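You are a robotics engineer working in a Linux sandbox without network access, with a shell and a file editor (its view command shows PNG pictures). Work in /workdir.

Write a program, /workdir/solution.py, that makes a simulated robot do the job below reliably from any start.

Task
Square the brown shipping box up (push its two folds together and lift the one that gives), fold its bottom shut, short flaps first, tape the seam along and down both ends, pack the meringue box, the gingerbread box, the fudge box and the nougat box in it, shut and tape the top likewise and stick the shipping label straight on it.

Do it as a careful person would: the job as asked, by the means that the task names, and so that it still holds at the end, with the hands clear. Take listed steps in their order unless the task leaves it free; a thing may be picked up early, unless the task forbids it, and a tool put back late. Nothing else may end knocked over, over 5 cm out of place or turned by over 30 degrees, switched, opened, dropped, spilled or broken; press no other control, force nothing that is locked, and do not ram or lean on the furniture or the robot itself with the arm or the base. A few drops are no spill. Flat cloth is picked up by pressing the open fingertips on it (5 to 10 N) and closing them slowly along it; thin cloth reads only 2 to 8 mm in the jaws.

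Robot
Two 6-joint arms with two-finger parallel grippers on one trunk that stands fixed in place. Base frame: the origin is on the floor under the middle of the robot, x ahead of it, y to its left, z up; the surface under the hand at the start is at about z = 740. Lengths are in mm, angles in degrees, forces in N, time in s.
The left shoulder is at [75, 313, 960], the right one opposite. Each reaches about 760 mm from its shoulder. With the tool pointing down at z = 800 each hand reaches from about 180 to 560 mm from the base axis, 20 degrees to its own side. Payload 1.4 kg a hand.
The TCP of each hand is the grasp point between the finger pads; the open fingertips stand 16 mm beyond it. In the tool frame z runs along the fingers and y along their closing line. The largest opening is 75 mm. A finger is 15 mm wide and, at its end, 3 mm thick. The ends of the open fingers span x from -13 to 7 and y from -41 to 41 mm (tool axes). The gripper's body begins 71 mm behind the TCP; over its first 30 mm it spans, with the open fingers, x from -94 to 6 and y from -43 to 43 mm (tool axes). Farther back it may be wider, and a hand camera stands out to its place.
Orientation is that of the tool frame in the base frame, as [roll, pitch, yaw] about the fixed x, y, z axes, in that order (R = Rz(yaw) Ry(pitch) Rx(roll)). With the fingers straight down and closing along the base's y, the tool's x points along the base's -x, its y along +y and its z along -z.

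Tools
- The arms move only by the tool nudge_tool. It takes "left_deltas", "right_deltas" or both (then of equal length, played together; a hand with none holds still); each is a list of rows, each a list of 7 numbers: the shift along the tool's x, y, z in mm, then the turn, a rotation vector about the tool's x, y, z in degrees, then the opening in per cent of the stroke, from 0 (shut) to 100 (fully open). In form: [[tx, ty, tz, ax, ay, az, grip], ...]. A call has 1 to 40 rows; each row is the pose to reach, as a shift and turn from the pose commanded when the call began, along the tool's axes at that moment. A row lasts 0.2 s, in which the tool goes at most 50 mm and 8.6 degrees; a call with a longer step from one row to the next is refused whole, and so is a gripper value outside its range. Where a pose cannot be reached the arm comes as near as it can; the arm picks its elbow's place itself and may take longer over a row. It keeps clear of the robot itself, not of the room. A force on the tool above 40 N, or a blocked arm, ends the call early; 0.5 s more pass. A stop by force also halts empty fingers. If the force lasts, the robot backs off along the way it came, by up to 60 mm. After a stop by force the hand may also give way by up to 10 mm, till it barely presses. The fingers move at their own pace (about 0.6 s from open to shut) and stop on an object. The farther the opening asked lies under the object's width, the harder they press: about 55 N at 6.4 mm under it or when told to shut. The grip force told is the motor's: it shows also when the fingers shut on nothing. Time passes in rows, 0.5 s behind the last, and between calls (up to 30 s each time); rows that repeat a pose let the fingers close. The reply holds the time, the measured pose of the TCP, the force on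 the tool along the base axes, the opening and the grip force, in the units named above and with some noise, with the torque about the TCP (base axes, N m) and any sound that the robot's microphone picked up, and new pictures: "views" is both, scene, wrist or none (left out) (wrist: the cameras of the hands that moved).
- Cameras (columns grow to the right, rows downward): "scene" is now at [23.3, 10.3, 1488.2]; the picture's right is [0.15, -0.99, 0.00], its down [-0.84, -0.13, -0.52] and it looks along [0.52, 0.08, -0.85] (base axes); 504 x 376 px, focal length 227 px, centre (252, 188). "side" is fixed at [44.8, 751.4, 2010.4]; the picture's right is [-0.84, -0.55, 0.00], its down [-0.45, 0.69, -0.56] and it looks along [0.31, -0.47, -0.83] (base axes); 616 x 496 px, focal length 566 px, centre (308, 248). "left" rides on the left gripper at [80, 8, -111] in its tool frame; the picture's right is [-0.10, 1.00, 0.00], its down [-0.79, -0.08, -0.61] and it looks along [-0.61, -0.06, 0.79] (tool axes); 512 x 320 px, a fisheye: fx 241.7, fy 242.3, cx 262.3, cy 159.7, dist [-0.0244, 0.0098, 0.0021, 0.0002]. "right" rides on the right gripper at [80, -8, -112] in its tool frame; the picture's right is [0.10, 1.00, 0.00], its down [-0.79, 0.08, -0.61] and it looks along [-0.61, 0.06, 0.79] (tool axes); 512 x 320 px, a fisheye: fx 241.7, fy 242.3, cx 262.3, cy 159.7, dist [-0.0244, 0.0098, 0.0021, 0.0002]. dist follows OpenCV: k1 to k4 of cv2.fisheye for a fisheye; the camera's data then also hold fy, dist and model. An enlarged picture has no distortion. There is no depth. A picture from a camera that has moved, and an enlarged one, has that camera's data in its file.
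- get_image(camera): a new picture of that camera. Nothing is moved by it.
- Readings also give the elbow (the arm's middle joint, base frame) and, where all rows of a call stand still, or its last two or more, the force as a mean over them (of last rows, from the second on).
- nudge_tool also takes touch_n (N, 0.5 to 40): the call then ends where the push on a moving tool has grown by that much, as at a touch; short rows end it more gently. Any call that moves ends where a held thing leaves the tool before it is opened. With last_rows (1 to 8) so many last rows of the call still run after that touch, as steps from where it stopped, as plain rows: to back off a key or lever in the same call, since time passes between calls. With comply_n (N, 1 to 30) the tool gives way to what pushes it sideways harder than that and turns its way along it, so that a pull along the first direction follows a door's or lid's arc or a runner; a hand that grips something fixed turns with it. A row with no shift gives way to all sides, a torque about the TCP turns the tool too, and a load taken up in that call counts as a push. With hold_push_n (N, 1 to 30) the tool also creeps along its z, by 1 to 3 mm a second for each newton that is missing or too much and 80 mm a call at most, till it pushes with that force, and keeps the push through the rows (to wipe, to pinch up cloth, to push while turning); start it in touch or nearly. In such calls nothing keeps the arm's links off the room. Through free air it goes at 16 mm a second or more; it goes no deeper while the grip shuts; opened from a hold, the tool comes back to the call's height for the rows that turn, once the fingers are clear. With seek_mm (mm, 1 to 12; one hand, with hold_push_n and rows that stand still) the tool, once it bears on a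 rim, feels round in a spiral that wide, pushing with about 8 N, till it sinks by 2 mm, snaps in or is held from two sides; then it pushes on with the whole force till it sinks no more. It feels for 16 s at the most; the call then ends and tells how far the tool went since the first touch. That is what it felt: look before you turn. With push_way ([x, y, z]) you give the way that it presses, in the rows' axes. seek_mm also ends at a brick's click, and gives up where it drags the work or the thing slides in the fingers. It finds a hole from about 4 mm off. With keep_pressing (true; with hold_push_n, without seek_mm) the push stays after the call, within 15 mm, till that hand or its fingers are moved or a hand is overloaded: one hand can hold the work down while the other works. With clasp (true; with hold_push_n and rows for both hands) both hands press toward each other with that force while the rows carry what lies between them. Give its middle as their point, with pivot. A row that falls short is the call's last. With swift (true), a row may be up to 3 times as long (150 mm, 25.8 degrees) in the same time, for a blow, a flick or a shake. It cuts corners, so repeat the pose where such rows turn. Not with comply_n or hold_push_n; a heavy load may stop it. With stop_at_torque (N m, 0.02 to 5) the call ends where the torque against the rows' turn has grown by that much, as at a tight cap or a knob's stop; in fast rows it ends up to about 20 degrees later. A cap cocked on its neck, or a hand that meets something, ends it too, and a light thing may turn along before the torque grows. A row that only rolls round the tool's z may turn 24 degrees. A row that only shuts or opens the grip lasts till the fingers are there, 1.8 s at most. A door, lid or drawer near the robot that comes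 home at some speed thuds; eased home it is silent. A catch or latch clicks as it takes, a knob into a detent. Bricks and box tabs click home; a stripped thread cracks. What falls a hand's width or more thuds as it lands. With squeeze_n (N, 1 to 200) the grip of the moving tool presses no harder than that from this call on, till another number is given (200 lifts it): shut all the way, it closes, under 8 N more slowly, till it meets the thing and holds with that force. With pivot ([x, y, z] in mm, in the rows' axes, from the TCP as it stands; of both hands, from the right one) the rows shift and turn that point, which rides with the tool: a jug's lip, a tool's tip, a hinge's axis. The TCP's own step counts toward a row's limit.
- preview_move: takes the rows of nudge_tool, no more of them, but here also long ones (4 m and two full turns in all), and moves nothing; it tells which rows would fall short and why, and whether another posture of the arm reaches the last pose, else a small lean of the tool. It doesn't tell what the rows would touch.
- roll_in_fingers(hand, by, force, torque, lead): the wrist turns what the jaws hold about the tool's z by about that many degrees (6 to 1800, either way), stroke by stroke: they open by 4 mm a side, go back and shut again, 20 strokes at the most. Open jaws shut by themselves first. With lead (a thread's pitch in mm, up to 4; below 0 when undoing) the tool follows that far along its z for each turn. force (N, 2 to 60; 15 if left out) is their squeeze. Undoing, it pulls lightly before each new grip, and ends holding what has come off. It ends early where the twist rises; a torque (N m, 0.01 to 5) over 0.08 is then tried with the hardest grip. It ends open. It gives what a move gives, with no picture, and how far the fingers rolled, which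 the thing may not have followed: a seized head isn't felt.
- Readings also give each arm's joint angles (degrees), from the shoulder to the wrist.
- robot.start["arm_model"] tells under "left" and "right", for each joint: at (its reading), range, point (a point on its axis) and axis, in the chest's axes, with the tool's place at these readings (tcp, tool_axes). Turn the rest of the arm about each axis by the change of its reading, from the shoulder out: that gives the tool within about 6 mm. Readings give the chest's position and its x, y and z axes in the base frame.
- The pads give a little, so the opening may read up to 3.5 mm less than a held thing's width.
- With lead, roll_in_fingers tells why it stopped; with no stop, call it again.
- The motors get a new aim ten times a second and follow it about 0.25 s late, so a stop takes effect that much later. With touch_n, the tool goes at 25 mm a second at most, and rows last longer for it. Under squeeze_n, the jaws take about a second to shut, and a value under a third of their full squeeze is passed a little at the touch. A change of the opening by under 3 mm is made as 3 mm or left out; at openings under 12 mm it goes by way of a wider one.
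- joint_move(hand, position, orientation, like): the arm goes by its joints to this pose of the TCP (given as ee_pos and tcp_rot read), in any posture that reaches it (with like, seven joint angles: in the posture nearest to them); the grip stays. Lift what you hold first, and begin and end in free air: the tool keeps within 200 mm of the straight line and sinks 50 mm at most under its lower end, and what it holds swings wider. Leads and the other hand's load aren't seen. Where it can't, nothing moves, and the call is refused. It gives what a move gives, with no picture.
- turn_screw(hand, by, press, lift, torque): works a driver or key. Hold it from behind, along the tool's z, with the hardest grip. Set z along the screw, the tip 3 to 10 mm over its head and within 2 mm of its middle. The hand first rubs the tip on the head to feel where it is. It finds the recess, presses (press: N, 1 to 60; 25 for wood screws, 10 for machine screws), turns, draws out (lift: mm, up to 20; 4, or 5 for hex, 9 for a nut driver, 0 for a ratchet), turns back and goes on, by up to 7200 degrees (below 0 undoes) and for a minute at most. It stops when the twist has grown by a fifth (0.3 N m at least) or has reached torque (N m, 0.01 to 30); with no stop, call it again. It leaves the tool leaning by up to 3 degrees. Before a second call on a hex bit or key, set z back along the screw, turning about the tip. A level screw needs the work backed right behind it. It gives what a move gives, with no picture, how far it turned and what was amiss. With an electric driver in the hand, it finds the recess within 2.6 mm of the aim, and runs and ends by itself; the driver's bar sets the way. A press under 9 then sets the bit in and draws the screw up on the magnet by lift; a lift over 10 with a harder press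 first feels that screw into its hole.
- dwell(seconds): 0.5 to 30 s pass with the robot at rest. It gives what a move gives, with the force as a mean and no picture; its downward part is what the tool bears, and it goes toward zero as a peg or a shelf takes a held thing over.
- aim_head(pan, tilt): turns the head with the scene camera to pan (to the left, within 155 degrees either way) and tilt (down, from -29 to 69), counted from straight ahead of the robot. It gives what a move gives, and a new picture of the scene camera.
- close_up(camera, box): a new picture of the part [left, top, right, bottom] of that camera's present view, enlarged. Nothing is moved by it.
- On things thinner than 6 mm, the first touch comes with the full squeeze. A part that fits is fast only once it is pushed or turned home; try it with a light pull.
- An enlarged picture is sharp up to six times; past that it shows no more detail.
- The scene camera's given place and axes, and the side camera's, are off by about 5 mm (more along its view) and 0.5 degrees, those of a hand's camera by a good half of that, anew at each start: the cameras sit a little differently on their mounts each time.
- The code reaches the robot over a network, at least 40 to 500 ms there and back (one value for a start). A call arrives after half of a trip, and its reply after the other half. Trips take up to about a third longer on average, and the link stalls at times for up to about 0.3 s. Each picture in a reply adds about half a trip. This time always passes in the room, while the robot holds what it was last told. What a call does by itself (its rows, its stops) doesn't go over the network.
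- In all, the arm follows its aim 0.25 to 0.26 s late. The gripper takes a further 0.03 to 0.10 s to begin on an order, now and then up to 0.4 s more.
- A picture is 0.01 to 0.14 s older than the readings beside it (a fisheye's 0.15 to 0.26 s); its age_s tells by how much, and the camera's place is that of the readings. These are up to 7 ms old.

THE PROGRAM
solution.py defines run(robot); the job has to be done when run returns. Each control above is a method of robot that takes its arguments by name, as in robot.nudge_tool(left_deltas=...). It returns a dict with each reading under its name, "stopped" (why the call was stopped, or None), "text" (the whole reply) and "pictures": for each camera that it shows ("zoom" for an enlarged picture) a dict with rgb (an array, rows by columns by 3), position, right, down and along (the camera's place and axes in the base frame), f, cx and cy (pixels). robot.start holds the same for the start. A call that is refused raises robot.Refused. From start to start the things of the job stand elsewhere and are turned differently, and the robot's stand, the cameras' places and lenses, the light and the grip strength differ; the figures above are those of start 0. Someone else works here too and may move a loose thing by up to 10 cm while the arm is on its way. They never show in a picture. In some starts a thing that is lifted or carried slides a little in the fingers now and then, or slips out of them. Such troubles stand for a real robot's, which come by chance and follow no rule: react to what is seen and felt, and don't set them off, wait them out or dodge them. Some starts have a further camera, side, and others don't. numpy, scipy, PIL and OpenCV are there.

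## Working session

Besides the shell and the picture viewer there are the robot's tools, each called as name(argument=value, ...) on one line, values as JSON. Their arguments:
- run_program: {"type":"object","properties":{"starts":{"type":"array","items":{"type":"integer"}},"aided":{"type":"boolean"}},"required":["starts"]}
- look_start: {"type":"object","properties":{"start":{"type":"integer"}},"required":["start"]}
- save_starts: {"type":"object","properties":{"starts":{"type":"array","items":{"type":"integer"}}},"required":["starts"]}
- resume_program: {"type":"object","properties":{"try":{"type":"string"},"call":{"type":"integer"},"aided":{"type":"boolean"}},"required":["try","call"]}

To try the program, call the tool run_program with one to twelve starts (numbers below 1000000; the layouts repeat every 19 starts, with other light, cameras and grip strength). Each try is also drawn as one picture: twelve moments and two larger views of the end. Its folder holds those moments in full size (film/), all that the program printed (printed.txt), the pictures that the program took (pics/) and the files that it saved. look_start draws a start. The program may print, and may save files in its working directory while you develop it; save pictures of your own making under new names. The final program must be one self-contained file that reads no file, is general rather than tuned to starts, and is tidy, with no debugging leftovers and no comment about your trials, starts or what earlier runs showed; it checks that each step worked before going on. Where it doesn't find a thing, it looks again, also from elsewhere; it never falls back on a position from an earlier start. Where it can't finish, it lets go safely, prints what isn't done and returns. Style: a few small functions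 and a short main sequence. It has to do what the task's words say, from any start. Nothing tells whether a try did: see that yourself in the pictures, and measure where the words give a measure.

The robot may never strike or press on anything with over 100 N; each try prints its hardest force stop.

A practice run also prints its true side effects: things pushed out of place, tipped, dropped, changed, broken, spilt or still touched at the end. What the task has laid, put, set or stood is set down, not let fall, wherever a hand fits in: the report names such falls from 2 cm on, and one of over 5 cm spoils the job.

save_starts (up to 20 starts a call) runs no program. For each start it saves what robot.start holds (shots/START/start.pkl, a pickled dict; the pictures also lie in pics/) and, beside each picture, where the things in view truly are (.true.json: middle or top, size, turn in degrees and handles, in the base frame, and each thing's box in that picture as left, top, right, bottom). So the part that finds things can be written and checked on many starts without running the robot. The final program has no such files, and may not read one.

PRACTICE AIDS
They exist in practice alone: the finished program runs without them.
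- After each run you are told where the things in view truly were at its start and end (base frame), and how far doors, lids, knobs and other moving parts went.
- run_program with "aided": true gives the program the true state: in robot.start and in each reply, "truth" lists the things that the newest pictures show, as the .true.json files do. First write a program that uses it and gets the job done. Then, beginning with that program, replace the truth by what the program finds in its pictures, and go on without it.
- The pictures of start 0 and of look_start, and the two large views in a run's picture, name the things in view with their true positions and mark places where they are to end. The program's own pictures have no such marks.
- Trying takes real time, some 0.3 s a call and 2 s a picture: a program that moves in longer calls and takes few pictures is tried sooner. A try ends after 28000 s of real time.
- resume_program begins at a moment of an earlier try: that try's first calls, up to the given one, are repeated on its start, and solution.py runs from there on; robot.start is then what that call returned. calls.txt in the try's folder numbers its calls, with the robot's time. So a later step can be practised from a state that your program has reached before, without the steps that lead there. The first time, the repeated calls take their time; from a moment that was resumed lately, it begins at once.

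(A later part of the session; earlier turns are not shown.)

```bash
cd /workdir; cat src/a_geom.py src/c_robot.py
```

```text
"""Square up, tape, pack, close and label a shipping box with two soft arms."""
from collections import namedtuple

import cv2
import numpy as np
from scipy.optimize import least_squares
from scipy.spatial.transform import Rotation

TABLE = 740.0
HANDS = ("left", "right")
X, Y, Z = np.eye(3)


# ---------------------------------------------------------------- geometry

def unit(v):
    return np.asarray(v, float) / np.linalg.norm(v, axis=-1, keepdims=True)


def frame(origin=(0, 0, 0), axes=np.eye(3)):
    T = np.eye(4)
    T[:3, :3], T[:3, 3] = axes, origin
    return T


def shift(x=0.0, y=0.0, z=0.0):
    return frame((x, y, z))


def turn(axis, degrees, about=(0, 0, 0)):
    R = cv2.Rodrigues(np.radians(np.asarray(axis, float) * degrees))[0]
    return frame(about - R @ about, R)


def aim(origin, z, x):
    """The frame with this z axis and its x axis as near to x as can be."""
    z = unit(z)
    x = unit(x - z * (z @ x))
    return frame(origin, np.c_[x, np.cross(z, x), z])


def at(T, points):
    return np.asarray(points, float) @ T[:3, :3].T + T[:3, 3]


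def inv(T):
    return np.linalg.inv(T)


def rotvec(R):
    return Rotation.from_matrix(R[:3, :3]).as_rotvec(degrees=True)


def apart(A, B):
    """Distance and angle between two frames."""
    return np.linalg.norm(A[:3, 3] - B[:3, 3]), np.linalg.norm(rotvec(inv(A) @ B))


def between(A, B, t):
    T = A @ turn(rotvec(inv(A) @ B), t)
    T[:3, 3] = A[:3, 3] + (B[:3, 3] - A[:3, 3]) * t
    return T


def heading(v):
    return np.degrees(np.arctan2(v[1], v[0]))


def level(degrees):
    return turn(Z, degrees)[:3, 0]


def wrap(degrees, period=360):
    return (degrees + period / 2) % period - period / 2


def sin(degrees):
    return np.sin(np.radians(degrees))


def cos(degrees):
    return np.cos(np.radians(degrees))


def block(T, low, high):
    """A cuboid as (frame at its middle, half sizes), from its corners in the frame T."""
    low, high = np.array(low, float), np.array(high, float)
    return T @ frame((low + high) / 2), np.abs(high - low) / 2


def placed(T, blocks):
    return [(T @ B, half) for B, half in blocks]


# ---------------------------------------------------------------- the arms

JOINTS = [0, 1, 3, 4, 5, 6]                           # the readings that belong to real joints
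STIFFNESS = np.radians([80, 80, 80, 12, 12, 12]) * 1000  # N mm per degree
FRICTION = np.array([0.3, 0.9, 0.9, 0.9, 0.9, 0.7])   # degrees by which a joint trails its command
HOME = np.array([0.0, 0, 90, 0, 90, 0])               # upper arm upright, hand straight ahead
PARKED = np.array([-42.0, 0, 95, 75, 90, 0])
SHOWN = np.array([[26, 54, 48, 79, 90, 35], [-17, 40, 66, 75, 38, -102], [-27, 36, 70, 67, 42, 16],
                  [-39, 6, 125, 54, 45, 1], [1, 1, 103, 76, 90, 44], [8, -23, 131, 43, 36, -66],
                  [6, -43, 159, 13, 36, -87], [44, -10, 153, -38, 56, -68], [24, 21, 115, -27, 39, -56],
                  [20, 30, 90, 35, 50, -30]], float)   # postures in which the head sees both fingertips
TIP = 16.0                                            # a hand's frame lies this far beyond the TCP
FREE = np.zeros(3)
OTHER, WAYS = {"left": "right", "right": "left"}, {"left": 1, "right": -1}
ROOM = [block(np.eye(4), (100, -900, 0), (1000, 900, TABLE + 75)),   # what lies on the table, and the easel behind
        block(shift(630, 0, TABLE) @ turn(Y, 30), (0, -450, 0), (300, 450, 300))]
TRUNK = [block(np.eye(4), (-100, -420, 0), (125, 420, 835)), block(np.eye(4), (-40, -35, 0), (30, 35, 1600)),
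         *(block(shift(y=y), (0, -80, 0), (105, 80, 930)) for y in (-313, 313))]
BULK = np.array([(0, 0, -186, 85), (85, 0, -130, 40), (-45, 67, -102, 34), (-45, -67, -102, 34)])   # kept off the trunk


class Miss(Exception):
    """A step didn't work."""


def check(condition, trouble):
    if not condition:
        raise Miss(trouble)


def hand(tip, toward=0, pitch=90, roll=0, lean=0):
    """A hand frame whose fingers point along this heading and so far down, leaning to the right.

    Unrolled, the camera is below the hand; a roll of 90 takes it to the left.
    """
    return frame(tip) @ turn(Z, toward) @ turn(X, lean) @ turn(Y, 90 + pitch) @ turn(Z, roll)


def hand_blocks(T, opening=75):
    """The room that a hand takes up."""
    side = opening / 2
    return [block(T, low, high) for low, high in (
        ((-30, -side - 8, -35), (6, side + 8, 0)), ((-65, -side - 18, -60), (6, side + 18, -35)),
        ((-100, -side - 42, -125), (8, side + 42, -60)), ((-80, -36, -250), (0, 36, -125)),
        ((0, -25, -160), (112, 25, -105)))]


def hand_balls(opening):
    """Balls (x, y, z, radius) that cover a hand."""
    finger = np.array([(0, 1, -4, 5), (-6, 3, -20, 9), (0, 5, -38, 7), (-31, 5, -39, 8), (-45, 8, -55, 10),
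                       (-4, 12, -72, 11), (-85, 10, -82, 14)]) + (0, opening / 2, 0, 0)
    side = np.vstack([finger, (-80, 30, -105, 18), (-45, 30, -105, 18), (-10, 30, -105, 18)])
    return np.vstack([side, side * (1, -1, 1, 1), (-45, 0, -140, 40), (25, 0, -150, 10), (50, 0, -145, 10),
                      (88, 0, -130, 26)])


def carried(T, balls):
    return np.c_[at(T, balls[:, :3]), balls[:, 3]]


def clearance(balls, blocks):
    """The least gap between balls and blocks; below 0 where they overlap."""
    gaps = [np.inf]
    for T, half in blocks:
        d = np.abs((balls[:, :3] - T[:3, 3]) @ T[:3, :3]) - half
        gaps.append((np.linalg.norm(np.maximum(d, 0), axis=1) + np.minimum(d.max(1), 0) - balls[:, 3]).min())
    return min(gaps)


def easiest(options, trouble):
    """The earliest of the options that gives about as little trouble as any."""
    best = (np.inf, None)
    for i, option in enumerate(options):
        if best[0] > 8 * i / len(options):
            best = min(best, (trouble(option) + 8 * i / len(options), i))
    log("easiest", best[1], [o for o in options[best[1]] if np.ndim(o) == 0] if isinstance(options[0], tuple) else options[best[1]] if np.ndim(options[0]) == 0 else "", round(best[0], 1))
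    return options[best[1]]


class Arm:
    """One arm: its geometry, how far it truly is from its readings, and what it was last told."""

    def __init__(self, start, side):
        model, chest = start["arm_model"][side], np.array(start["chest position"])
        self.zero, self.limits = np.array(model["at"])[JOINTS], (np.array(model["range"])[JOINTS] + (1, -1)).T
        self.pivots, self.axes = np.array(model["point"])[JOINTS] + chest, unit(np.array(model["axis"])[JOINTS])
        self.tool = aim(model["tcp"] + chest, *np.array(model["tool_axes"])[[2, 0]])
        self.home = self.chain(HOME)
        self.error = np.zeros(9)                      # joint offsets and a shift of the shoulder
        self.read = self.goal = self.told = np.array(start[side + "_joint angles"])[JOINTS]
        self.lead, self.bias = np.zeros(6), np.zeros(6)
        self.push, self.trim, self.grip = np.zeros(3), np.zeros(3), 100.0
        self.camera = moved(inv(self.chain(self.read)[0]), start["pictures"][side])
        self.hold()

    def hold(self, name=None, grasp=np.eye(4), balls=(), load=(FREE, 0), point=FREE):
        """Note what the hand holds, and in which grasp.

        In the thing's frame, balls cover it, load is its middle and weight, and point where it pushes.
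        """
        self.thing, self.grasp, self.held = name, grasp, carried(inv(grasp), np.reshape(balls, (-1, 4)))
        self.load, self.point = (at(inv(grasp), load[0]), load[1]), at(inv(grasp), point)

    def chain(self, q):
        """The TCP's frame, the joints' places and their axes, as the robot reckons them."""
        T, pivots, axes = np.eye(4), [], []
        for pivot, axis, angle in zip(self.pivots, self.axes, q - self.zero):
            pivots.append(at(T, pivot))
            axes.append(T[:3, :3] @ axis)
            T = T @ turn(axis, angle, pivot)
        return T @ self.tool, np.array(pivots), np.array(axes)

    def pose(self, q):
        """Where the hand truly is at these readings."""
        return frame(self.error[6:]) @ self.chain(q + self.error[:6])[0] @ shift(z=TIP)

    def jacobian(self, q, point):
        """How far a point of the hand moves for a degree of each joint."""
        T, pivots, axes = self.chain(q + self.error[:6])
        return np.radians(np.cross(axes, at(T, TIP * Z + point) - pivots)).T

    def solve(self, T):
        """The readings that put the hand at T, and by how much T lies beyond the arm's length."""
        home, (base, shoulder, elbow, pitch, yaw, roll), axes = self.home
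        motion, hand_way = frame(-self.error[6:]) @ T @ inv(home @ shift(z=TIP)), axes[0, 2]
        wrist = at(motion, (yaw[0], roll[1], roll[2])) - base
        down, left, spin = Rotation.from_matrix((turn(Z, -heading(wrist)) @ motion)[:3, :3]).as_euler("YZX", True)
        upper, fore, span = (complex(v[0], v[2]) for v in (
            elbow - shoulder, pitch - elbow, (np.hypot(*wrist[:2]), 0, wrist[2]) + base - shoulder
            - (yaw - pitch)[0] * np.array([cos(down), 0, -sin(down)])))
        bend = np.arccos(np.clip((abs(span) ** 2 - abs(upper) ** 2 - abs(fore) ** 2) / abs(2 * upper * fore), -1, 1))
        first = np.angle((abs(upper) + abs(fore) * np.exp(-1j * bend)) * upper / span, True)
        second = np.degrees(bend) + np.angle(fore / upper, True)
        q = HOME + (hand_way * heading(wrist), first, second, down - first - second, -hand_way * left, hand_way * spin)
        return q - self.error[:6], max(abs(span) - abs(upper) - abs(fore) + 4, 0)

    def strain(self, path):
        """How ill a list of poses suits the arm: 0 if all are easy, over 14 if one can't be reached."""
        worst = 0
        for T in np.reshape(path, (-1, 4, 4)):
            q, beyond = self.solve(T)
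            room = np.minimum(q - self.limits[0], self.limits[1] - q).min()
            gap = clearance(carried(T, BULK), TRUNK)
            worst = max(worst, beyond + max(13 - room, 0) + max(-gap, 0))
        return worst

    def give(self, q):
        """How far the soft joints must be told beyond q to bear the load and push as wanted."""
        middle, weight = self.load
        return np.degrees(self.push @ self.jacobian(q, self.point) + weight * self.jacobian(q, middle)[2]) / STIFFNESS

    def firmer(self, most):
        """The push, up to most, that takes up the better part of what the tip lags behind its goal."""
        J = self.jacobian(self.goal, self.point)
        softness = J * np.degrees(1 / STIFFNESS) @ J.T + np.eye(3)
        push = self.push + 0.8 * np.linalg.solve(softness, at(self.pose(self.goal) - self.pose(self.read), self.point))
        return push * min(1, most / (np.linalg.norm(push) + 1e-9))

    def catch_up(self, force, most):
        """Trim the push, up to most, by what the tip lags behind its goal across the force; returns that lag."""
        J = self.jacobian(self.goal, self.point)
        across = np.eye(3) - np.outer(force, force) / (force @ force + 1e-9)
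        lag = across @ at(self.pose(self.goal) - self.pose(self.read), self.point)
        self.trim = across @ (self.trim + 0.7 * np.linalg.solve(J * np.degrees(1 / STIFFNESS) @ J.T + np.eye(3), lag))
        self.trim *= min(1, most / (np.linalg.norm(self.trim) + 1e-9))
        return np.linalg.norm(lag)

    def command(self, q):
        """The command that brings the arm to q, ahead of it by the joints' friction."""
        self.lead, self.goal = np.clip(self.lead + 6 * (q - self.goal), -FRICTION, FRICTION), q
        return np.clip(q + self.lead + self.bias + self.give(q), *self.limits)

    def balls(self, q, opening=None):
        T, pivots, _ = self.chain(q + self.error[:6])
        links = np.vstack([np.linspace(pivots[1:3], pivots[2:4], 7).reshape(-1, 3), pivots[4:]])
        own = carried(T @ shift(z=TIP), np.vstack([hand_balls(0.75 * self.grip if opening is None else opening), self.held]))
        return carried(frame(self.error[6:]), np.vstack([np.c_[links, np.full(len(links), 44)], own]))

    def blocks(self):
        pivots = self.chain(self.read + self.error[:6])[1] + self.error[6:]
        links = [block(aim(a, b - a, X + Y), (-42, -42, -35), (42, 42, np.linalg.norm(b - a) + 35))
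                 for a, b in zip(pivots[1:5], pivots[2:])]
        return links + hand_blocks(self.pose(self.read), 0.75 * self.grip)


class Rig:
    """The robot, moved by true poses of its fingertips."""

    def __init__(self, robot):
        self.robot, self.last = robot, robot.start
        self.arms = {side: Arm(robot.start, side) for side in HANDS}
        self.camera, self.camera_error = robot.start["pictures"]["scene"], np.eye(4)
        self.places, self.shapes, self.rooms = {}, {}, {}   # by name, a thing's frame, its shape and the blocks round it
        self.sounds, self.berths = "", list(BERTHS)

    def remember(self, name, T, shape, room=None):
        self.places[name], self.shapes[name], self.rooms[name] = T, shape, placed(T, room or shape.solids)
        return T

    def around(self, *but):
        """The blocks round the things on the table."""
        return [b for name, blocks in self.rooms.items() if name not in but for b in blocks]

    def note(self, reply):
        self.last = reply
        self.sounds += "".join(line for line in reply["text"].splitlines() if "heard" in line)
        for side, arm in self.arms.items():
            arm.read = np.array(reply[side + "_joint angles"])[JOINTS]
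        return reply

    def pose(self, side):
        return self.arms[side].pose(self.arms[side].read)

    def goal(self, side):
        return self.arms[side].pose(self.arms[side].goal)

    def opening(self, side):
        return self.last[side + "_opening"]

    def anchor(self, side):
        """Tell the arm to stay where it is, so that its command is known."""
        arm = self.arms[side]
        q = arm.read
        T = arm.chain(q)[0]
        angles = Rotation.from_matrix(T[:3, :3]).as_euler("xyz", degrees=True)
        self.note(self.robot.joint_move(hand=side, position=T[:3, 3].tolist(), orientation=angles.tolist()))
        arm.told = arm.goal = q
        arm.lead, arm.bias, arm.push = np.zeros(6), np.zeros(6), np.zeros(3)

    def play(self, commands, **options):
        """Send equally long lists of joint commands as rows, split where a step is too long."""
        rows = {side: [] for side in commands}
        for step in zip(*commands.values()):
            ends = {side: ((rows[side] or [self.arms[side].told])[-1], q) for side, q in zip(commands, step)}
            size = max(np.max(np.array(apart(*map(self.arms[side].pose, pair))) / (46, 7.8))
                       for side, pair in ends.items())
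            for side, (a, b) in ends.items():
                rows[side] += list(np.linspace(a, b, int(size) + 2)[1:])
        for first in range(0, len(rows[side]), 40):
            deltas = {}
            for side in rows:
                arm, part = self.arms[side], rows[side][first:first + 40]
                base = inv(arm.chain(arm.told)[0])
                deltas[side + "_deltas"] = [[*D[:3, 3].tolist(), *rotvec(D).tolist(), arm.grip]
                                            for D in (base @ arm.chain(q)[0] for q in part)]
                arm.told = part[-1]
            reply = self.note(self.robot.nudge_tool(**deltas, **options))
            if reply["stopped"] or "short" in reply["text"]:
                log("STOP", reply["stopped"], [line for line in reply["text"].splitlines() if "short" in line])
                for side in rows:
                    self.anchor(side)
                return check(not reply["stopped"], reply["stopped"])

    def move(self, paths, speed=150, push=None):
        """Take the hands through their lists of poses, straight from one to the next, at speed mm/s.

        push gives for a hand the force that its tip is to exert by the end of the first leg.
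        """
        paths = {side: [self.goal(side), *np.reshape(path, (-1, 4, 4))] for side, path in paths.items()}
        commands = {side: [] for side in paths}
        for leg in zip(*(zip(path, path[1:]) for path in paths.values())):
            size = max(max(far, 5 * angle) for far, angle in (apart(*ends) for ends in leg))
            count = max(int(size / (0.2 * speed)) + 1, 4 if push else 1)
            for side, ends in zip(paths, leg):
                arm = self.arms[side]
                pushes = np.linspace(arm.push, (push or {}).get(side, arm.push), count + 1)
                for i in range(1, count + 1):
                    q, miss = arm.solve(between(*ends, i / count))
                    if miss > 2 or (q < arm.limits[0]).any() or (q > arm.limits[1]).any():
                        unreach(side, round(miss), q)
                    q = np.clip(q, *arm.limits)
                    arm.push = pushes[i]
                    commands[side].append(arm.command(q))
            push = None
        self.play(commands)

    def reach(self, poses, forces=None, most=6, within=3, speed=40):
        """Move to poses, pushing up to most newtons harder till the tips are within so many mm of them.

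        forces gives for a hand the force with which it bears on the work: that way the work stops it.
        """
        forces = {side: np.array((forces or {}).get(side, FREE), float) for side in poses}
        for _ in range(4):
            self.move(poses, speed, {side: forces[side] + self.arms[side].trim for side in poses})
            if max([self.arms[side].catch_up(forces[side], most) for side in poses]) < within:
                return True
        return False

    def touch(self, poses):
        """Lower the hands step by step onto what lies at about these poses; returns how far above them each has stopped."""
        heights = {}
        for z in range(4, -25, -4):
            if len(heights) == len(poses):
                self.move({side: shift(z=heights[side]) @ T for side, T in poses.items()}, 30)
                log("touch", {side: round(h, 1) for side, h in heights.items()})
                return heights
            self.move({side: [shift(z=z) @ T] * 2 for side, T in poses.items() if side not in heights}, 30)
            for side, T in poses.items():
                if side not in heights and self.pose(side)[2, 3] - T[2, 3] > z + 4:
                    heights[side] = self.pose(side)[2, 3] - T[2, 3]
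        raise Miss("the fingers touch nothing")

    def bear(self, poses, forces):
        """Push on what lies at about these poses, and stay where that stops the hands; returns their shifts from the poses."""
        self.move(poses, 30, {side: forces[side] * Z / 2 for side in poses})
        self.move({side: [T] * 2 for side, T in poses.items()}, 30, forces)
        shifts = {side: frame(self.pose(side)[:3, 3] - T[:3, 3]) for side, T in poses.items()}
        log("bear", {side: S[:3, 3] for side, S in shifts.items()})
        self.move({side: shifts[side] @ T for side, T in poses.items()}, 30)
        return shifts

    def ease(self, paths, speed=60):
        """Move, and stop pushing."""
        for side in paths:
            self.arms[side].trim = FREE
        self.move(paths, speed, dict.fromkeys(paths, FREE))

    def trouble(self, side, poses, blocks, opening):
        """How ill these poses suit the arm, and how much too near to the blocks they take it."""
        arm = self.arms[side]
        gap = min(clearance(arm.balls(arm.solve(T)[0], opening), blocks) for T in poses)
        return arm.strain(poses) + max(12 - gap, 0)

    def swing(self, postures):
        """Take the arms to these joint angles, each joint at an even pace."""
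        count = int(max(np.abs(q - self.arms[side].goal).max() for side, q in postures.items()) / 6) + 1
        steps = {side: np.linspace(self.arms[side].goal, q, count + 1)[1:] for side, q in postures.items()}
        self.play({side: [self.arms[side].command(q) for q in steps[side]] for side in steps})

    def route(self, side, end):
        """Joint angles on the way to end that keep clear of the things, the other arm and the trunk."""
        arm, other = self.arms[side], self.arms[OTHER[side]]
        blocks, others = ROOM + self.around(), other.balls(other.goal)

        def gap(q):
            balls = arm.balls(q)
            to_other = np.linalg.norm(balls[:, None, :3] - others[:, :3], axis=2) - balls[:, 3:] - others[:, 3]
            return min(clearance(balls, blocks), to_other.min() - 10, clearance(balls[13:], TRUNK) - 5)

        def steps(vias):
            stops = [arm.goal, *vias, end]
            return np.vstack([np.linspace(a, b, int(np.abs(b - a).max() / 5) + 2)[1:] for a, b in zip(stops, stops[1:])])

        def cost(vias):
            path = steps(vias)
            gone = np.cumsum(np.abs(np.diff(path, axis=0, prepend=[arm.goal]))[:, :4].max(1))
            wanted = np.minimum(30, np.minimum(first + gone, last + gone[-1] - gone)) - 3
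            return sum(max(want - gap(q), 0) for want, q in zip(wanted, path)), len(path)

        first, last, random = gap(arm.goal), gap(end), np.random.default_rng(0)
        line, best = np.linspace(arm.goal, end, 6)[[1, 4]], ((np.inf, 0), None)
        for i in range(150):
            vias = line - 9 * i * np.array([0, 1, 0, -0.5, 0, 0]) if i < 5 else best[1] + random.normal(0, 7, (2, 6))
            vias = np.clip(vias, *arm.limits)
            best = min(best, (cost(vias), vias), key=lambda b: b[0][0] + b[0][1] / 4)
            if best[0][0] < 4:
                break
        if i > 5: log("route", side, i, best[0], first, last)
        return steps(best[1])

    def travel(self, targets):
        """Take each hand in turn through free air to a pose, or to joint angles."""
        for side, target in targets.items():
            arm = self.arms[side]
            if np.ndim(target) == 2 and arm.strain(target) > 13: unreach(side, "travel", *arm.solve(target))
            end = np.clip(arm.solve(target)[0] if np.ndim(target) == 2 else target, *arm.limits)
            arm.push = arm.trim = FREE
            self.play({side: [arm.command(q) for q in self.route(side, end)]})

    def park(self, *sides):
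        self.travel({side: PARKED for side in sides or HANDS if np.abs(self.arms[side].goal - PARKED).max() > 1})

    def withdraw(self):
        """Stop pushing, let go of all that isn't carried, lift the hands clear and park them."""
        for side, arm in sorted(self.arms.items(), key=lambda item: bool(item[1].thing)):
            if np.abs(arm.goal - PARKED).max() > 1:
                self.anchor(side)
                if self.opening(side) < 8 and arm.thing != LABEL:
                    arm.hold()
                if not arm.thing:
                    self.grip({side: min(self.opening(side) + 12, 75)})
                T = self.pose(side)
                T = T @ shift(z=-50 * (T[2, 2] > -0.65 and not arm.thing))
                self.ease({side: [T, shift(z=150) @ T]})
                self.park(side)

    def settle(self, *sides):
        """In free air, correct the commands till the hands stand where they should."""
        for _ in range(4):
            commands = {}
            for side in sides:
                arm = self.arms[side]
                miss = arm.goal - arm.read
                if apart(self.pose(side), self.goal(side))[0] > 1.5 or np.abs(miss).max() > 0.7:
                    off = np.abs(miss) > 0.15
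                    lead = np.where(off, FRICTION * np.sign(miss), arm.lead)
                    q = arm.told + off * (miss + 0.8 * (lead - arm.lead) * (lead * arm.lead <= 0))
                    arm.lead, arm.bias = lead, q - arm.goal - lead - arm.give(arm.goal)
                    commands[side] = [np.clip(q, *arm.limits)] * 2
            if not commands:
                return
            self.play(commands)

    def grip(self, openings, squeeze=200):
        """Open or shut the fingers to so many millimetres."""
        for side, opening in openings.items():
            self.arms[side].grip = float(np.clip(opening / 0.75, 0, 100))
        self.play({side: [self.arms[side].told] * 4 for side in openings}, squeeze_n=squeeze)

    def rest(self, seconds=0.6):
        self.note(self.robot.dwell(seconds=seconds))

    def look(self, point, radius, side=None):
        """A close-up of what lies within radius of a point, from the head or from the hand on one side."""
        point, error, view = np.array(point, float), self.camera_error, moved(self.camera_error, self.camera)
        if side:
            arm, tcp = self.arms[side], self.pose(side) @ shift(z=-TIP)
            error, view = tcp @ inv(arm.chain(arm.read)[0]), moved(tcp, arm.camera)
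        size, pixel = np.array(view["rgb"].shape[1::-1]), project(view, point)
        half = np.minimum(size / size[1] * radius * scale(view, point), size / 2).astype(int)
        if side:
            off = (pixel - size / 2) / view["f"]
            pixel = size / 2 + view["f"] * unit(off) * np.arctan(np.linalg.norm(off))
        middle = np.clip(pixel, half, size - half).astype(int)
        reply = self.robot.close_up(camera=side or "scene", box=np.r_[middle - half, middle + half].tolist())
        return moved(error, reply["pictures"]["zoom"])

    def blocks(self):
        """The parts of the robot that may hide something from the head."""
        return TRUNK[:1] + [b for arm in self.arms.values() for b in arm.blocks()]


# ---------------------------------------------------------------- calibration

def finger_corners(side, opening):
    """The corners of the last 36 mm of a finger in the hand's frame: four at its tip, then four behind."""
    section = np.array([[5, 0, 0], [-6, 0, 0], [5, 2.5, 0], [-6, 2, 0],
                        [5.5, 0, -36], [-37, 0, -36], [5.5, 9.5, -36], [-37, 9, -36]])
    return (section + (0, opening / 2, 0)) * (1, side, 1)


def finger_match(picture, corners, reach):
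    """How well a dark finger with these corners fits, for every shift of up to reach pixels."""
    pixels = project(picture, corners)
    low = np.floor(pixels.min(0)).astype(int) - 8
    size = np.ceil(pixels.max(0)).astype(int) + 8 - low
    shape, root = np.zeros(size[::-1] * 3, np.uint8), np.ones(size[::-1], np.uint8)
    cv2.fillConvexPoly(shape, cv2.convexHull((((pixels - low) * 3 + 1) * 16).astype(np.int32)), 255, shift=4)
    cv2.fillConvexPoly(root, cv2.convexHull((pixels[4:] - low).astype(np.int32)), 0)
    shape = cv2.GaussianBlur(cv2.resize(shape, tuple(size), interpolation=cv2.INTER_AREA) / 255, (0, 0), 1)
    weight = np.clip(cv2.distanceTransform(root, cv2.DIST_L2, 3) / 8 - 0.5, 0, 1)
    outline = (-np.dstack(np.gradient(shape)) * weight[..., None]).astype(np.float32)
    slope = np.dstack(np.gradient(cv2.GaussianBlur(np.log(picture["rgb"].max(2) + np.float32(10)), (0, 0), 0.8)))
    slope /= np.linalg.norm(slope, axis=2, keepdims=True) + 0.1
    window = cv2.warpAffine(slope, np.c_[np.eye(2), reach - low], tuple(size + 2 * reach))
    return cv2.matchTemplate(window, outline, cv2.TM_CCORR) / np.linalg.norm(outline, axis=2).sum()


def find_fingertips(picture, T, opening, reach, slack):
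    """The pixels of both fingertips, sought within reach mm of the pose T; None if they don't show."""
    reach, slack = (int(mm * scale(picture, T[:3, 3])) for mm in (reach, slack))
    fingers = [at(T, finger_corners(side, opening)) for side in (-1, 1)]
    fits = [finger_match(picture, corners, reach + slack) for corners in fingers]
    both = sum(cv2.dilate(fit, np.ones((2 * slack + 1,) * 2)) for fit in fits)[slack:-slack, slack:-slack]
    u, v = cv2.minMaxLoc(cv2.GaussianBlur(both, (0, 0), 2))[3]
    peaks = [cv2.minMaxLoc(fit[v:v + 2 * slack + 1, u:u + 2 * slack + 1]) for fit in fits]
    if min(peak[1] for peak in peaks) < 0.33:
        return None
    return np.array([project(picture, corners[:4].mean(0)) + peak[3] + (u, v) - reach - slack
                     for corners, peak in zip(fingers, peaks)])


def fit_arm(arm, views):
    """Find an arm's errors from (readings, opening, picture) views of its fingertips; True if they agree."""
    def misses(error):
        arm.error, found = error, []
        for q, opening, picture, pixels in seen:
            tips = at(arm.pose(q), [finger_corners(side, opening)[:4].mean(0) for side in (-1, 1)])
            miss = (project(picture, tips) - pixels) / scale(picture, tips[0])
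            found += [miss.mean(0), (miss[0] - miss[1]) / 0.6]
        return np.concatenate(found + [error / (1, 1.5, 1.5, 4, 3, 3, 20, 10, 8)])

    for reach, slack in ((38, 5), (12, 3), (4, 2)):
        seen = [(q, opening, picture, find_fingertips(picture, arm.pose(q), opening, reach, slack))
                for q, opening, picture in views]
        seen = [view for view in seen if view[3] is not None]
        fit = least_squares(misses, arm.error, loss="soft_l1")
        arm.error = fit.x
    log("cal", len(seen), fit.fun[:-9].std(), fit.x)
    return len(seen) >= 6 and np.median(np.abs(fit.fun)) < 1.5


def calibrate(rig, side):
    """Show a hand to the head in several postures, and learn how far it is from its readings."""
    views = []
    rig.grip({side: 75})
    for q in SHOWN:
        rig.swing({side: q})
        rig.rest()
        views.append((rig.arms[side].read, rig.opening(side), rig.look(rig.pose(side)[:3, 3], 80)))
    rig.swing({side: PARKED})
    check(fit_arm(rig.arms[side], views), f"the {side} fingertips can't be made out")
```

```bash
cd /workdir; cat src/b_vision.py src/d_a_things.py src/d_b_box.py
```

```text
# ---------------------------------------------------------------- pictures

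def project(picture, points):
    d = (points - picture["position"]) @ np.array([picture[k] for k in ("right", "down", "along")]).T
    return picture["f"] * d[..., :2] / d[..., 2:] + (picture["cx"], picture["cy"])


def moved(T, picture):
    """The picture with its camera's place and axes carried along by T."""
    axes = {k: T[:3, :3] @ picture[k] for k in ("right", "down", "along")}
    return {**picture, **axes, "position": at(T, picture["position"])}


def tints(picture, grid):
    """The logarithms of red/green, blue/green and brightness at a grid of points; NaN outside the picture."""
    light = np.log(picture["rgb"] + np.float32(8))
    tint = np.dstack([light[..., 0] - light[..., 1], light[..., 2] - light[..., 1], light.mean(2)])
    return cv2.remap(tint, project(picture, grid).astype(np.float32), None, cv2.INTER_LINEAR, borderValue=[np.nan] * 3)


def scale(picture, point):
    """Pixels to the millimetre at a point."""
    return picture["f"] / ((point - picture["position"]) @ picture["along"])


def hidden(picture, points, blocks):
    """Which points lie behind one of the blocks."""
    covered = np.zeros(len(points), bool)
    for T, half in blocks:
        start = at(inv(T), points)
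        way = unit(at(inv(T), picture["position"]) - start) + 1e-9
        ends = np.array([(-half - start) / way, (half - start) / way])
        covered |= ends.max(0).min(1) > np.maximum(ends.min(0).max(1), 0) + 0.3
    return covered


def block_edges(blocks, shortest=10):
    lines = []
    for T, half in blocks:
        for i in np.flatnonzero(2 * half > shortest):
            for signs in ((1, 1), (1, -1), (-1, 1), (-1, -1)):
                lines.append(at(T, [np.insert(signs, i, end) * half for end in (-1, 1)]))
    return lines


def outline(corners):
    return list(zip(corners, np.roll(corners, 1, 0)))


def dotted(lines, spacing=9):
    """Points along lines, and the lines' directions there."""
    points, ways = [], []
    for a, b in lines:
        n = max(1, int(np.linalg.norm(b - a) / spacing))
        points += [a + (b - a) * (i + 0.5) / n for i in range(n)]
        ways += [unit(b - a)] * n
    return np.array(points), np.array(ways)


class Edges:
    """How strongly a picture shows an edge, for each pixel and each of 12 directions."""

    def __init__(self, picture):
        self.picture, self.widened = picture, {}
        light = np.log(cv2.GaussianBlur(picture["rgb"].astype(np.float32), (0, 0), 0.8) + 12)
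        warmth = 2.5 * cv2.GaussianBlur(light[..., 0] - light[..., 2], (0, 0), 0.8)
        down, right = np.gradient(np.dstack([light.mean(2), warmth]), axis=(0, 1))
        self.maps = []
        for angle in np.arange(12) * 15:
            across, along = down * cos(angle) - right * sin(angle), down * sin(angle) + right * cos(angle)
            step = np.maximum(np.abs(across) - np.abs(along), 0).max(2) ** 2
            self.maps.append((step / (step + 0.04 ** 2)).astype(np.float32))

    def read(self, points, ways, slack):
        """Edge strength at points with these directions, if each may be off by slack pixels."""
        if slack not in self.widened:
            square = np.ones((2 * slack + 1,) * 2)
            self.widened[slack] = np.pad([cv2.GaussianBlur(cv2.dilate(m, square), (0, 0), 0.5 + slack / 2)
                                          for m in self.maps], ((0, 0), (1, 1), (1, 1)))
        maps, pixels = self.widened[slack], project(self.picture, points)
        d = project(self.picture, points + ways) - pixels
        direction = np.rint(np.arctan2(d[..., 1], d[..., 0]) * 12 / np.pi).astype(int) % 12
        u, v = (np.clip(pixels[..., i] + 1.5, 0, maps.shape[2 - i] - 1).astype(int) for i in (0, 1))
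        return maps[direction, v, u]


def shown(edges, lines, blocks, slack=2):
    """How well these lines show (0 to 1), as far as the blocks don't hide them."""
    points, ways = dotted(lines, 4)
    seen = ~hidden(edges.picture, points, blocks)
    return edges.read(points, ways, int(slack * scale(edges.picture, points[0])))[seen].sum() / (seen.sum() + 5)


def locate(edges, lines, guess, spread, blocks=(), others=()):
    """The pose near guess at which a model's lines lie best on a picture's edges, and how well (0 to 1).

    spread bounds the shifts along and turns about the model's axes; blocks are the model's own solids
    and others those of the room that may hide it.
    """
    points, ways = dotted(lines)
    seen = ~hidden(edges.picture, at(guess, points), placed(guess, blocks) + list(others))
    if seen.sum() < 10:
        return guess, 0.0
    points, ways = points[seen], ways[seen]
    lever = np.r_[1, 1, 1, np.full(3, np.radians(np.linalg.norm(points, axis=1).mean()))]
    random, best, reach = np.random.default_rng(0), np.zeros((1, 6)), np.array(spread, float)
    for step, count in ((5, 16000), (3, 3000), (1.5, 1500), (0.7, 800), (0.3, 600)):
        tries = best[random.integers(len(best), size=count)] + random.uniform(-1, 1, (count, 6)) * reach
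        R = guess[:3, :3] @ Rotation.from_rotvec(tries[:, 3:], degrees=True).as_matrix()
        some = slice(None, None, 1 + len(points) * count // 2000000)
        fit = edges.read(points[some] @ R.transpose(0, 2, 1) + at(guess, tries[:, None, :3]),
                         ways[some] @ R.transpose(0, 2, 1), int(step * scale(edges.picture, guess[:3, 3]))).mean(1)
        best, reach = tries[np.argsort(-fit)[:count // 100]], np.minimum(reach, 1.5 * step / lever)
    found = best.mean(0)
    return guess @ frame(found[:3]) @ turn(found[3:], 1), fit.max()


# ---------------------------------------------------------------- finding things

# A shape has edges, blocks that fill it, patches of colour, and the height of its frame when it lies about.
Shape = namedtuple("Shape", "lines solids patches level")
# Tints as they differ from the table's.
RED, GREEN, YELLOW, BLUE = (0.55, 0.05, -0.55), (-0.26, -0.1, -0.6), (0.17, -0.42, -0.35), (-0.26, 0.32, -0.55)
WHITE, DARK = (-0.13, 0.18, 0.35), (-0.14, 0.19, -0.95)

BOX, GUN, LABEL = "shipping box", "tape gun", "shipping label"
SWEETS = {"meringue box": ((100, 50, 42), RED), "gingerbread box": ((105, 48, 34), GREEN),
          "fudge box": ((75, 45, 30), YELLOW), "nougat box": ((80, 40, 28), BLUE)}
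# The gun's frame lies in the middle of its handle: x toward the roller, z up as it lies on the table.
ROLL, ROLLER = np.array([121.0, 24, 0]), np.array([229.0, -34, 0])


def oblong(x, y, z=0):
    return outline(np.array([(x, y, z), (-x, y, z), (-x, -y, z), (x, -y, z)], float))


def ring(middle, radius, count=24):
    return outline(np.array([middle + radius * level(360 * i / count) for i in range(count)]))


def sweet_shape(size, colour):
    """A coloured box with a white label; its frame lies under its middle."""
    x, y, z = np.multiply(size, (0.5, 0.5, 1))
    solid = [block(np.eye(4), (-x, -y, 0), (x, y, z))]
    return Shape(block_edges(solid), solid, [(colour, oblong(x - 2, y - 2, z)), (WHITE, oblong(x - 12, y - 11, z))], 0)


def gun_shape():
    handle = [block(np.eye(4), (-64, -11, -16), (64, 11, 16))]
    drums = [block(frame(middle) @ turn(Z, angle), (-0.9 * radius, -0.37 * radius, -24), (0.9 * radius, 0.37 * radius, 24))
             for middle, radius in ((ROLL, 54), (ROLLER, 12)) for angle in (0, 45, 90, 135)]
    plate, top = [block(np.eye(4), (150, -36, -29), (225, 0, 20))], ROLL + 24 * Z
    lines = block_edges(handle) + ring(top, 54) + ring(top, 38) + ring(ROLL - 24 * Z, 54) + ring(ROLLER + 25 * Z, 12, 8)
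    patches = [(RED, oblong(55, 4, 16)), (RED, ring(top, 28)), (YELLOW, ring(top, 46))]
    return Shape(lines, handle + drums + plate, patches, 29)


def label_shape():
    """The label on its feeder; its frame has x toward its top, away from the end that overhangs."""
    rim = [(np.array([-20, y, 0]), np.array([70, y, 0])) for y in (-48, 48)] + [(np.array([66, -40, 0]), np.array([66, 40, 0]))]
    return Shape(oblong(57, 38), [block(np.eye(4), (-34, -59, -75), (86, 59, -0.5))],
                 [(WHITE, oblong(51, 33)), (DARK, rim)], 75)


SHAPES = {LABEL: label_shape(), GUN: gun_shape(), **{name: sweet_shape(*sweet) for name, sweet in SWEETS.items()}}


def spot(picture, shape):
    """The three level poses at which a shape's patches best match a picture's colours, with how well (0 to 1)."""
    grid = np.stack(np.meshgrid(np.arange(130, 850, 2.0), np.arange(-800, 800, 2.0), TABLE), -1)[:, :, 0]
    usual, layers = np.nanmedian(tints(picture, grid[100:-100:5, 60:260:5]), (0, 1)), []
    for colour, lines in shape.patches:
        points = dotted(lines, 4)[0]
        off = (tints(picture, grid + (shape.level + points[0, 2]) * Z) - usual - colour) / (0.15, 0.15, 0.45)
        layers.append((np.pad(np.nan_to_num(np.exp(-(off ** 2).sum(2) / 2)), 110).astype(np.float32), points))
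    rows, columns = grid.shape[:2]
    scores = np.ones((48, rows, columns), np.float32)
    for i, score in enumerate(scores):
        for likeness, points in layers:
            cells = np.rint(at(turn(Z, 7.5 * i), points[::2]) / 2).astype(int) + 110
            score *= sum(likeness[v:v + rows, u:u + columns] for u, v, _ in cells) / len(cells)
    found = []
    for _ in range(3):
        i, v, u = np.unravel_index(scores.argmax(), scores.shape)
        found.append((frame(grid[v, u] + shape.level * Z) @ turn(Z, 7.5 * i), scores[i, v, u] ** (1 / len(layers))))
        scores[:, max(v - 20, 0):v + 20, max(u - 20, 0):u + 20] = 0
    return found


def middle(T, shape):
    """The middle of a shape and a radius that takes it in."""
    ends = at(T, np.reshape(shape.lines, (-1, 3)))
    low, high = ends.min(0), ends.max(0)
    return (low + high) / 2, np.linalg.norm(high - low) / 2


def find(rig, name):
    """Look for a thing round its last place, then all over the table, then from the parked hands."""
    shape = SHAPES[name]
    views = [((450, y, TABLE), 290, side) for y, side in ((380, None), (-400, None), (0, None), (440, "left"), (-440, "right"))]
    if name in rig.places:
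        point, radius = middle(rig.places[name], shape)
        views.insert(0, (point, radius + 90, None))
    for point, radius, side in views:
        picture = rig.look(point, radius, side)
        edges, others = Edges(picture), rig.around(name) + ([] if side else rig.blocks())
        for guess, match in spot(picture, shape):
            T, fit = locate(edges, shape.lines, guess, (8, 8, 0, 0, 0, 8), shape.solids, others)
            if fit > 0.6 and match * fit > 0.27:
                log("found", name, T[:3, 3], round(heading(T[:3, 0]), 1), round(match, 2), round(fit, 2))
                return rig.remember(name, T, shape)
    raise Miss(f"the {name} is nowhere to be seen")


def confirm(rig, name, side=None):
    """With the hands on their way, check from the head or from a hand that a thing is still where it was."""
    place, shape = rig.places[name], rig.shapes[name]
    point, radius = middle(place, shape)
    rig.rest()
    T, fit = locate(Edges(rig.look(point, radius + 30, side)), shape.lines, place, (30, 30, 0, 0, 0, 15), shape.solids,
                    [] if side else rig.blocks())
    far, angle = apart(T, place)
    log("confirm", name, (inv(place) @ T)[:3, 3], round(angle, 1), round(fit, 2))
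    check(fit > (0.25 if name == BOX else 0.45) and far < 12 and angle < 7, f"the {name} isn't where it was")

# ---------------------------------------------------------------- the box

# The box's frame: x along the seam, y across it, z out of the end that is worked on.
LONG, SHORT, DEEP, FLAP, CARD = 110.0, 80.0, 50.5, 80.5, 4.0
LID = DEEP + CARD / 2                                 # how far a shut end lies from the middle


def walls(skew=90):
    """The frames of front, right, back and left wall (y inward), with their half widths."""
    lean = SHORT * np.array([cos(skew), sin(skew), 0])
    return [(frame(-lean), LONG), (shift(LONG) @ turn(Z, skew), SHORT),
            (frame(lean) @ turn(Z, 180), LONG), (shift(-LONG) @ turn(Z, 180 + skew), SHORT)]


def flap_frame(wall, fold, end=1, skew=90):
    """The frame at a flap's crease: z toward its free edge, y out of its inner face."""
    W, _ = walls(skew)[wall]
    return W @ turn(Y, 90 - 90 * end) @ shift(0, -CARD / 2, DEEP - CARD * (wall % 2)) @ turn(X, -fold)


def flap_block(wall, fold, end=1, skew=90):
    half = walls()[wall][1] - CARD
    return block(flap_frame(wall, fold, end, skew), (-half, -CARD / 2, 0), (half, CARD / 2, FLAP))


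def box_blocks(near=(0,) * 4, far=(0,) * 4, skew=90):
    """The box's panels, with the flaps of its two ends folded by these angles."""
    panels = [block(W, (-half, -CARD, -DEEP + CARD * (i % 2)), (half, 0, DEEP - CARD * (i % 2)))
              for i, (W, half) in enumerate(walls(skew))]
    return panels + [flap_block(i, folds[i], end, skew) for end, folds in ((1, near), (-1, far)) for i in range(4)]


# A bench frame lies on the table under the lying box: x away from the robot, y toward the left fold.
# A seat is a level frame at the standing box's middle: y along the seam, x away from the robot.
FOLD, SLOT, BRIM = LONG + SHORT, LONG - SHORT, DEEP + FLAP
STANDING, FOLDING, TAPING = aim((0, 0, 0), Z, -Y), (405, 15), (442, 67)
OPEN, TUCKED, CREASED, SHUT = (0,) * 4, (0, 81, 0, 81), (44, 88, 52, 88), (90,) * 4   # how an end's flaps stand


def box_shape(T, upper=OPEN, lower=OPEN, skew=90):
    solids = placed(T, box_blocks(upper, lower, skew))
    return Shape(block_edges(solids), solids, None, None)


def lying(skew):
    return box_shape(aim((0, SHORT * (1 - cos(skew)), CARD + SHORT * sin(skew)), -X, -Y), skew=skew)


def search(rig, edges, shapes, guess, reach):
    """The shape, by its key, that fits best within reach of the guess, its pose and how well it fits."""
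    def fits(key, guess, far, angle):
        shape = shapes[key]
        return (key, *locate(edges, shape.lines, guess, (far, far, 0, 0, 0, angle), shape.solids, rig.blocks()))

    steps = (-reach / 1.5, 0, reach / 1.5) if reach > 60 else (0,)
    found = max((fits(key, guess @ shift(x, y), min(reach, 30 + reach / 4), 6 + reach / 5)
                 for key in shapes for x in steps for y in steps), key=lambda found: found[2])
    log("search", found[0], found[1][:3, 3], round(heading(found[1][:3, 0]), 1), round(found[2], 2))
    return found


def find_lying(rig, skews):
    """The bench frame of the lying box, and which of these angles its walls make."""
    guess = rig.places.get(BOX, shift(400, 0, TABLE))
    for radius, reach, tried in ((220, 30, skews), (320, 190, skews[:2])):
        edges = Edges(rig.look(at(guess, (0, 0, 30)), radius))
        skew, bench, fit = search(rig, edges, {skew: lying(skew) for skew in tried}, guess, reach)
        if fit > 0.36:
            return rig.remember(BOX, bench, lying(skew)), skew
    raise Miss("the lying box can't be made out")


def flap_angle(rig, edges, seat, wall, upper, lower):
    """How far one of the upper flaps is folded."""
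    def seen(angle):
        solids = box_shape(seat @ STANDING, upper[:wall] + (angle,) + upper[wall + 1:], lower).solids
        lines, blocks = block_edges(solids[4 + wall:5 + wall]), solids + rig.blocks()
        return shown(edges, lines[4:], blocks) * (0.3 + shown(edges, lines[0:3:2], blocks))

    return max(range(-12, 94, 3), key=seen)


def find_box(rig, upper, lower, flaps=()):
    """The seat of the standing box whose flaps are folded by about these angles, and the true angles of some."""
    seat = rig.places[BOX] @ shift(z=TABLE + (LID if lower == SHUT else BRIM) - rig.places[BOX][2, 3])
    for radius, reach in ((200, 30), (300, 150)):
        edges = Edges(rig.look(at(seat, 25 * Z), radius))
        _, guess, _ = search(rig, edges, {90: box_shape(STANDING, upper, lower)}, seat, reach)
        seen = tuple(flap_angle(rig, edges, guess, wall, upper, lower) if wall in flaps else upper[wall] for wall in range(4))
        shapes = {skew: box_shape(STANDING, seen, lower, skew) for skew in (90, 86, 94)}
        skew, found, fit = search(rig, edges, shapes, guess, 6)
        log("flaps", seen)
        if fit > 0.36:
            return rig.remember(BOX, found, shapes[skew], [box_room(seen)]), seen
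    raise Miss("the standing box can't be made out")


def box_room(upper=OPEN):
    top = DEEP + CARD + FLAP * cos(min(upper))
    return block(np.eye(4), (-SHORT - CARD, -LONG - CARD, -BRIM), (SHORT + CARD, LONG + CARD, top))


def station(rig, x, yaw):
    """The seat at this distance and turn that leaves the box room to turn among the other things."""
    def crowded(y):
        return max(25 - clearance(np.array([(422, y, TABLE + 20, 150)]), rig.around(BOX)), 0)

    return shift(x, easiest((-5, 5, -15, 15, -25, 25, -35, 35, -45), crowded), rig.places[BOX][2, 3]) @ turn(Z, yaw)
```

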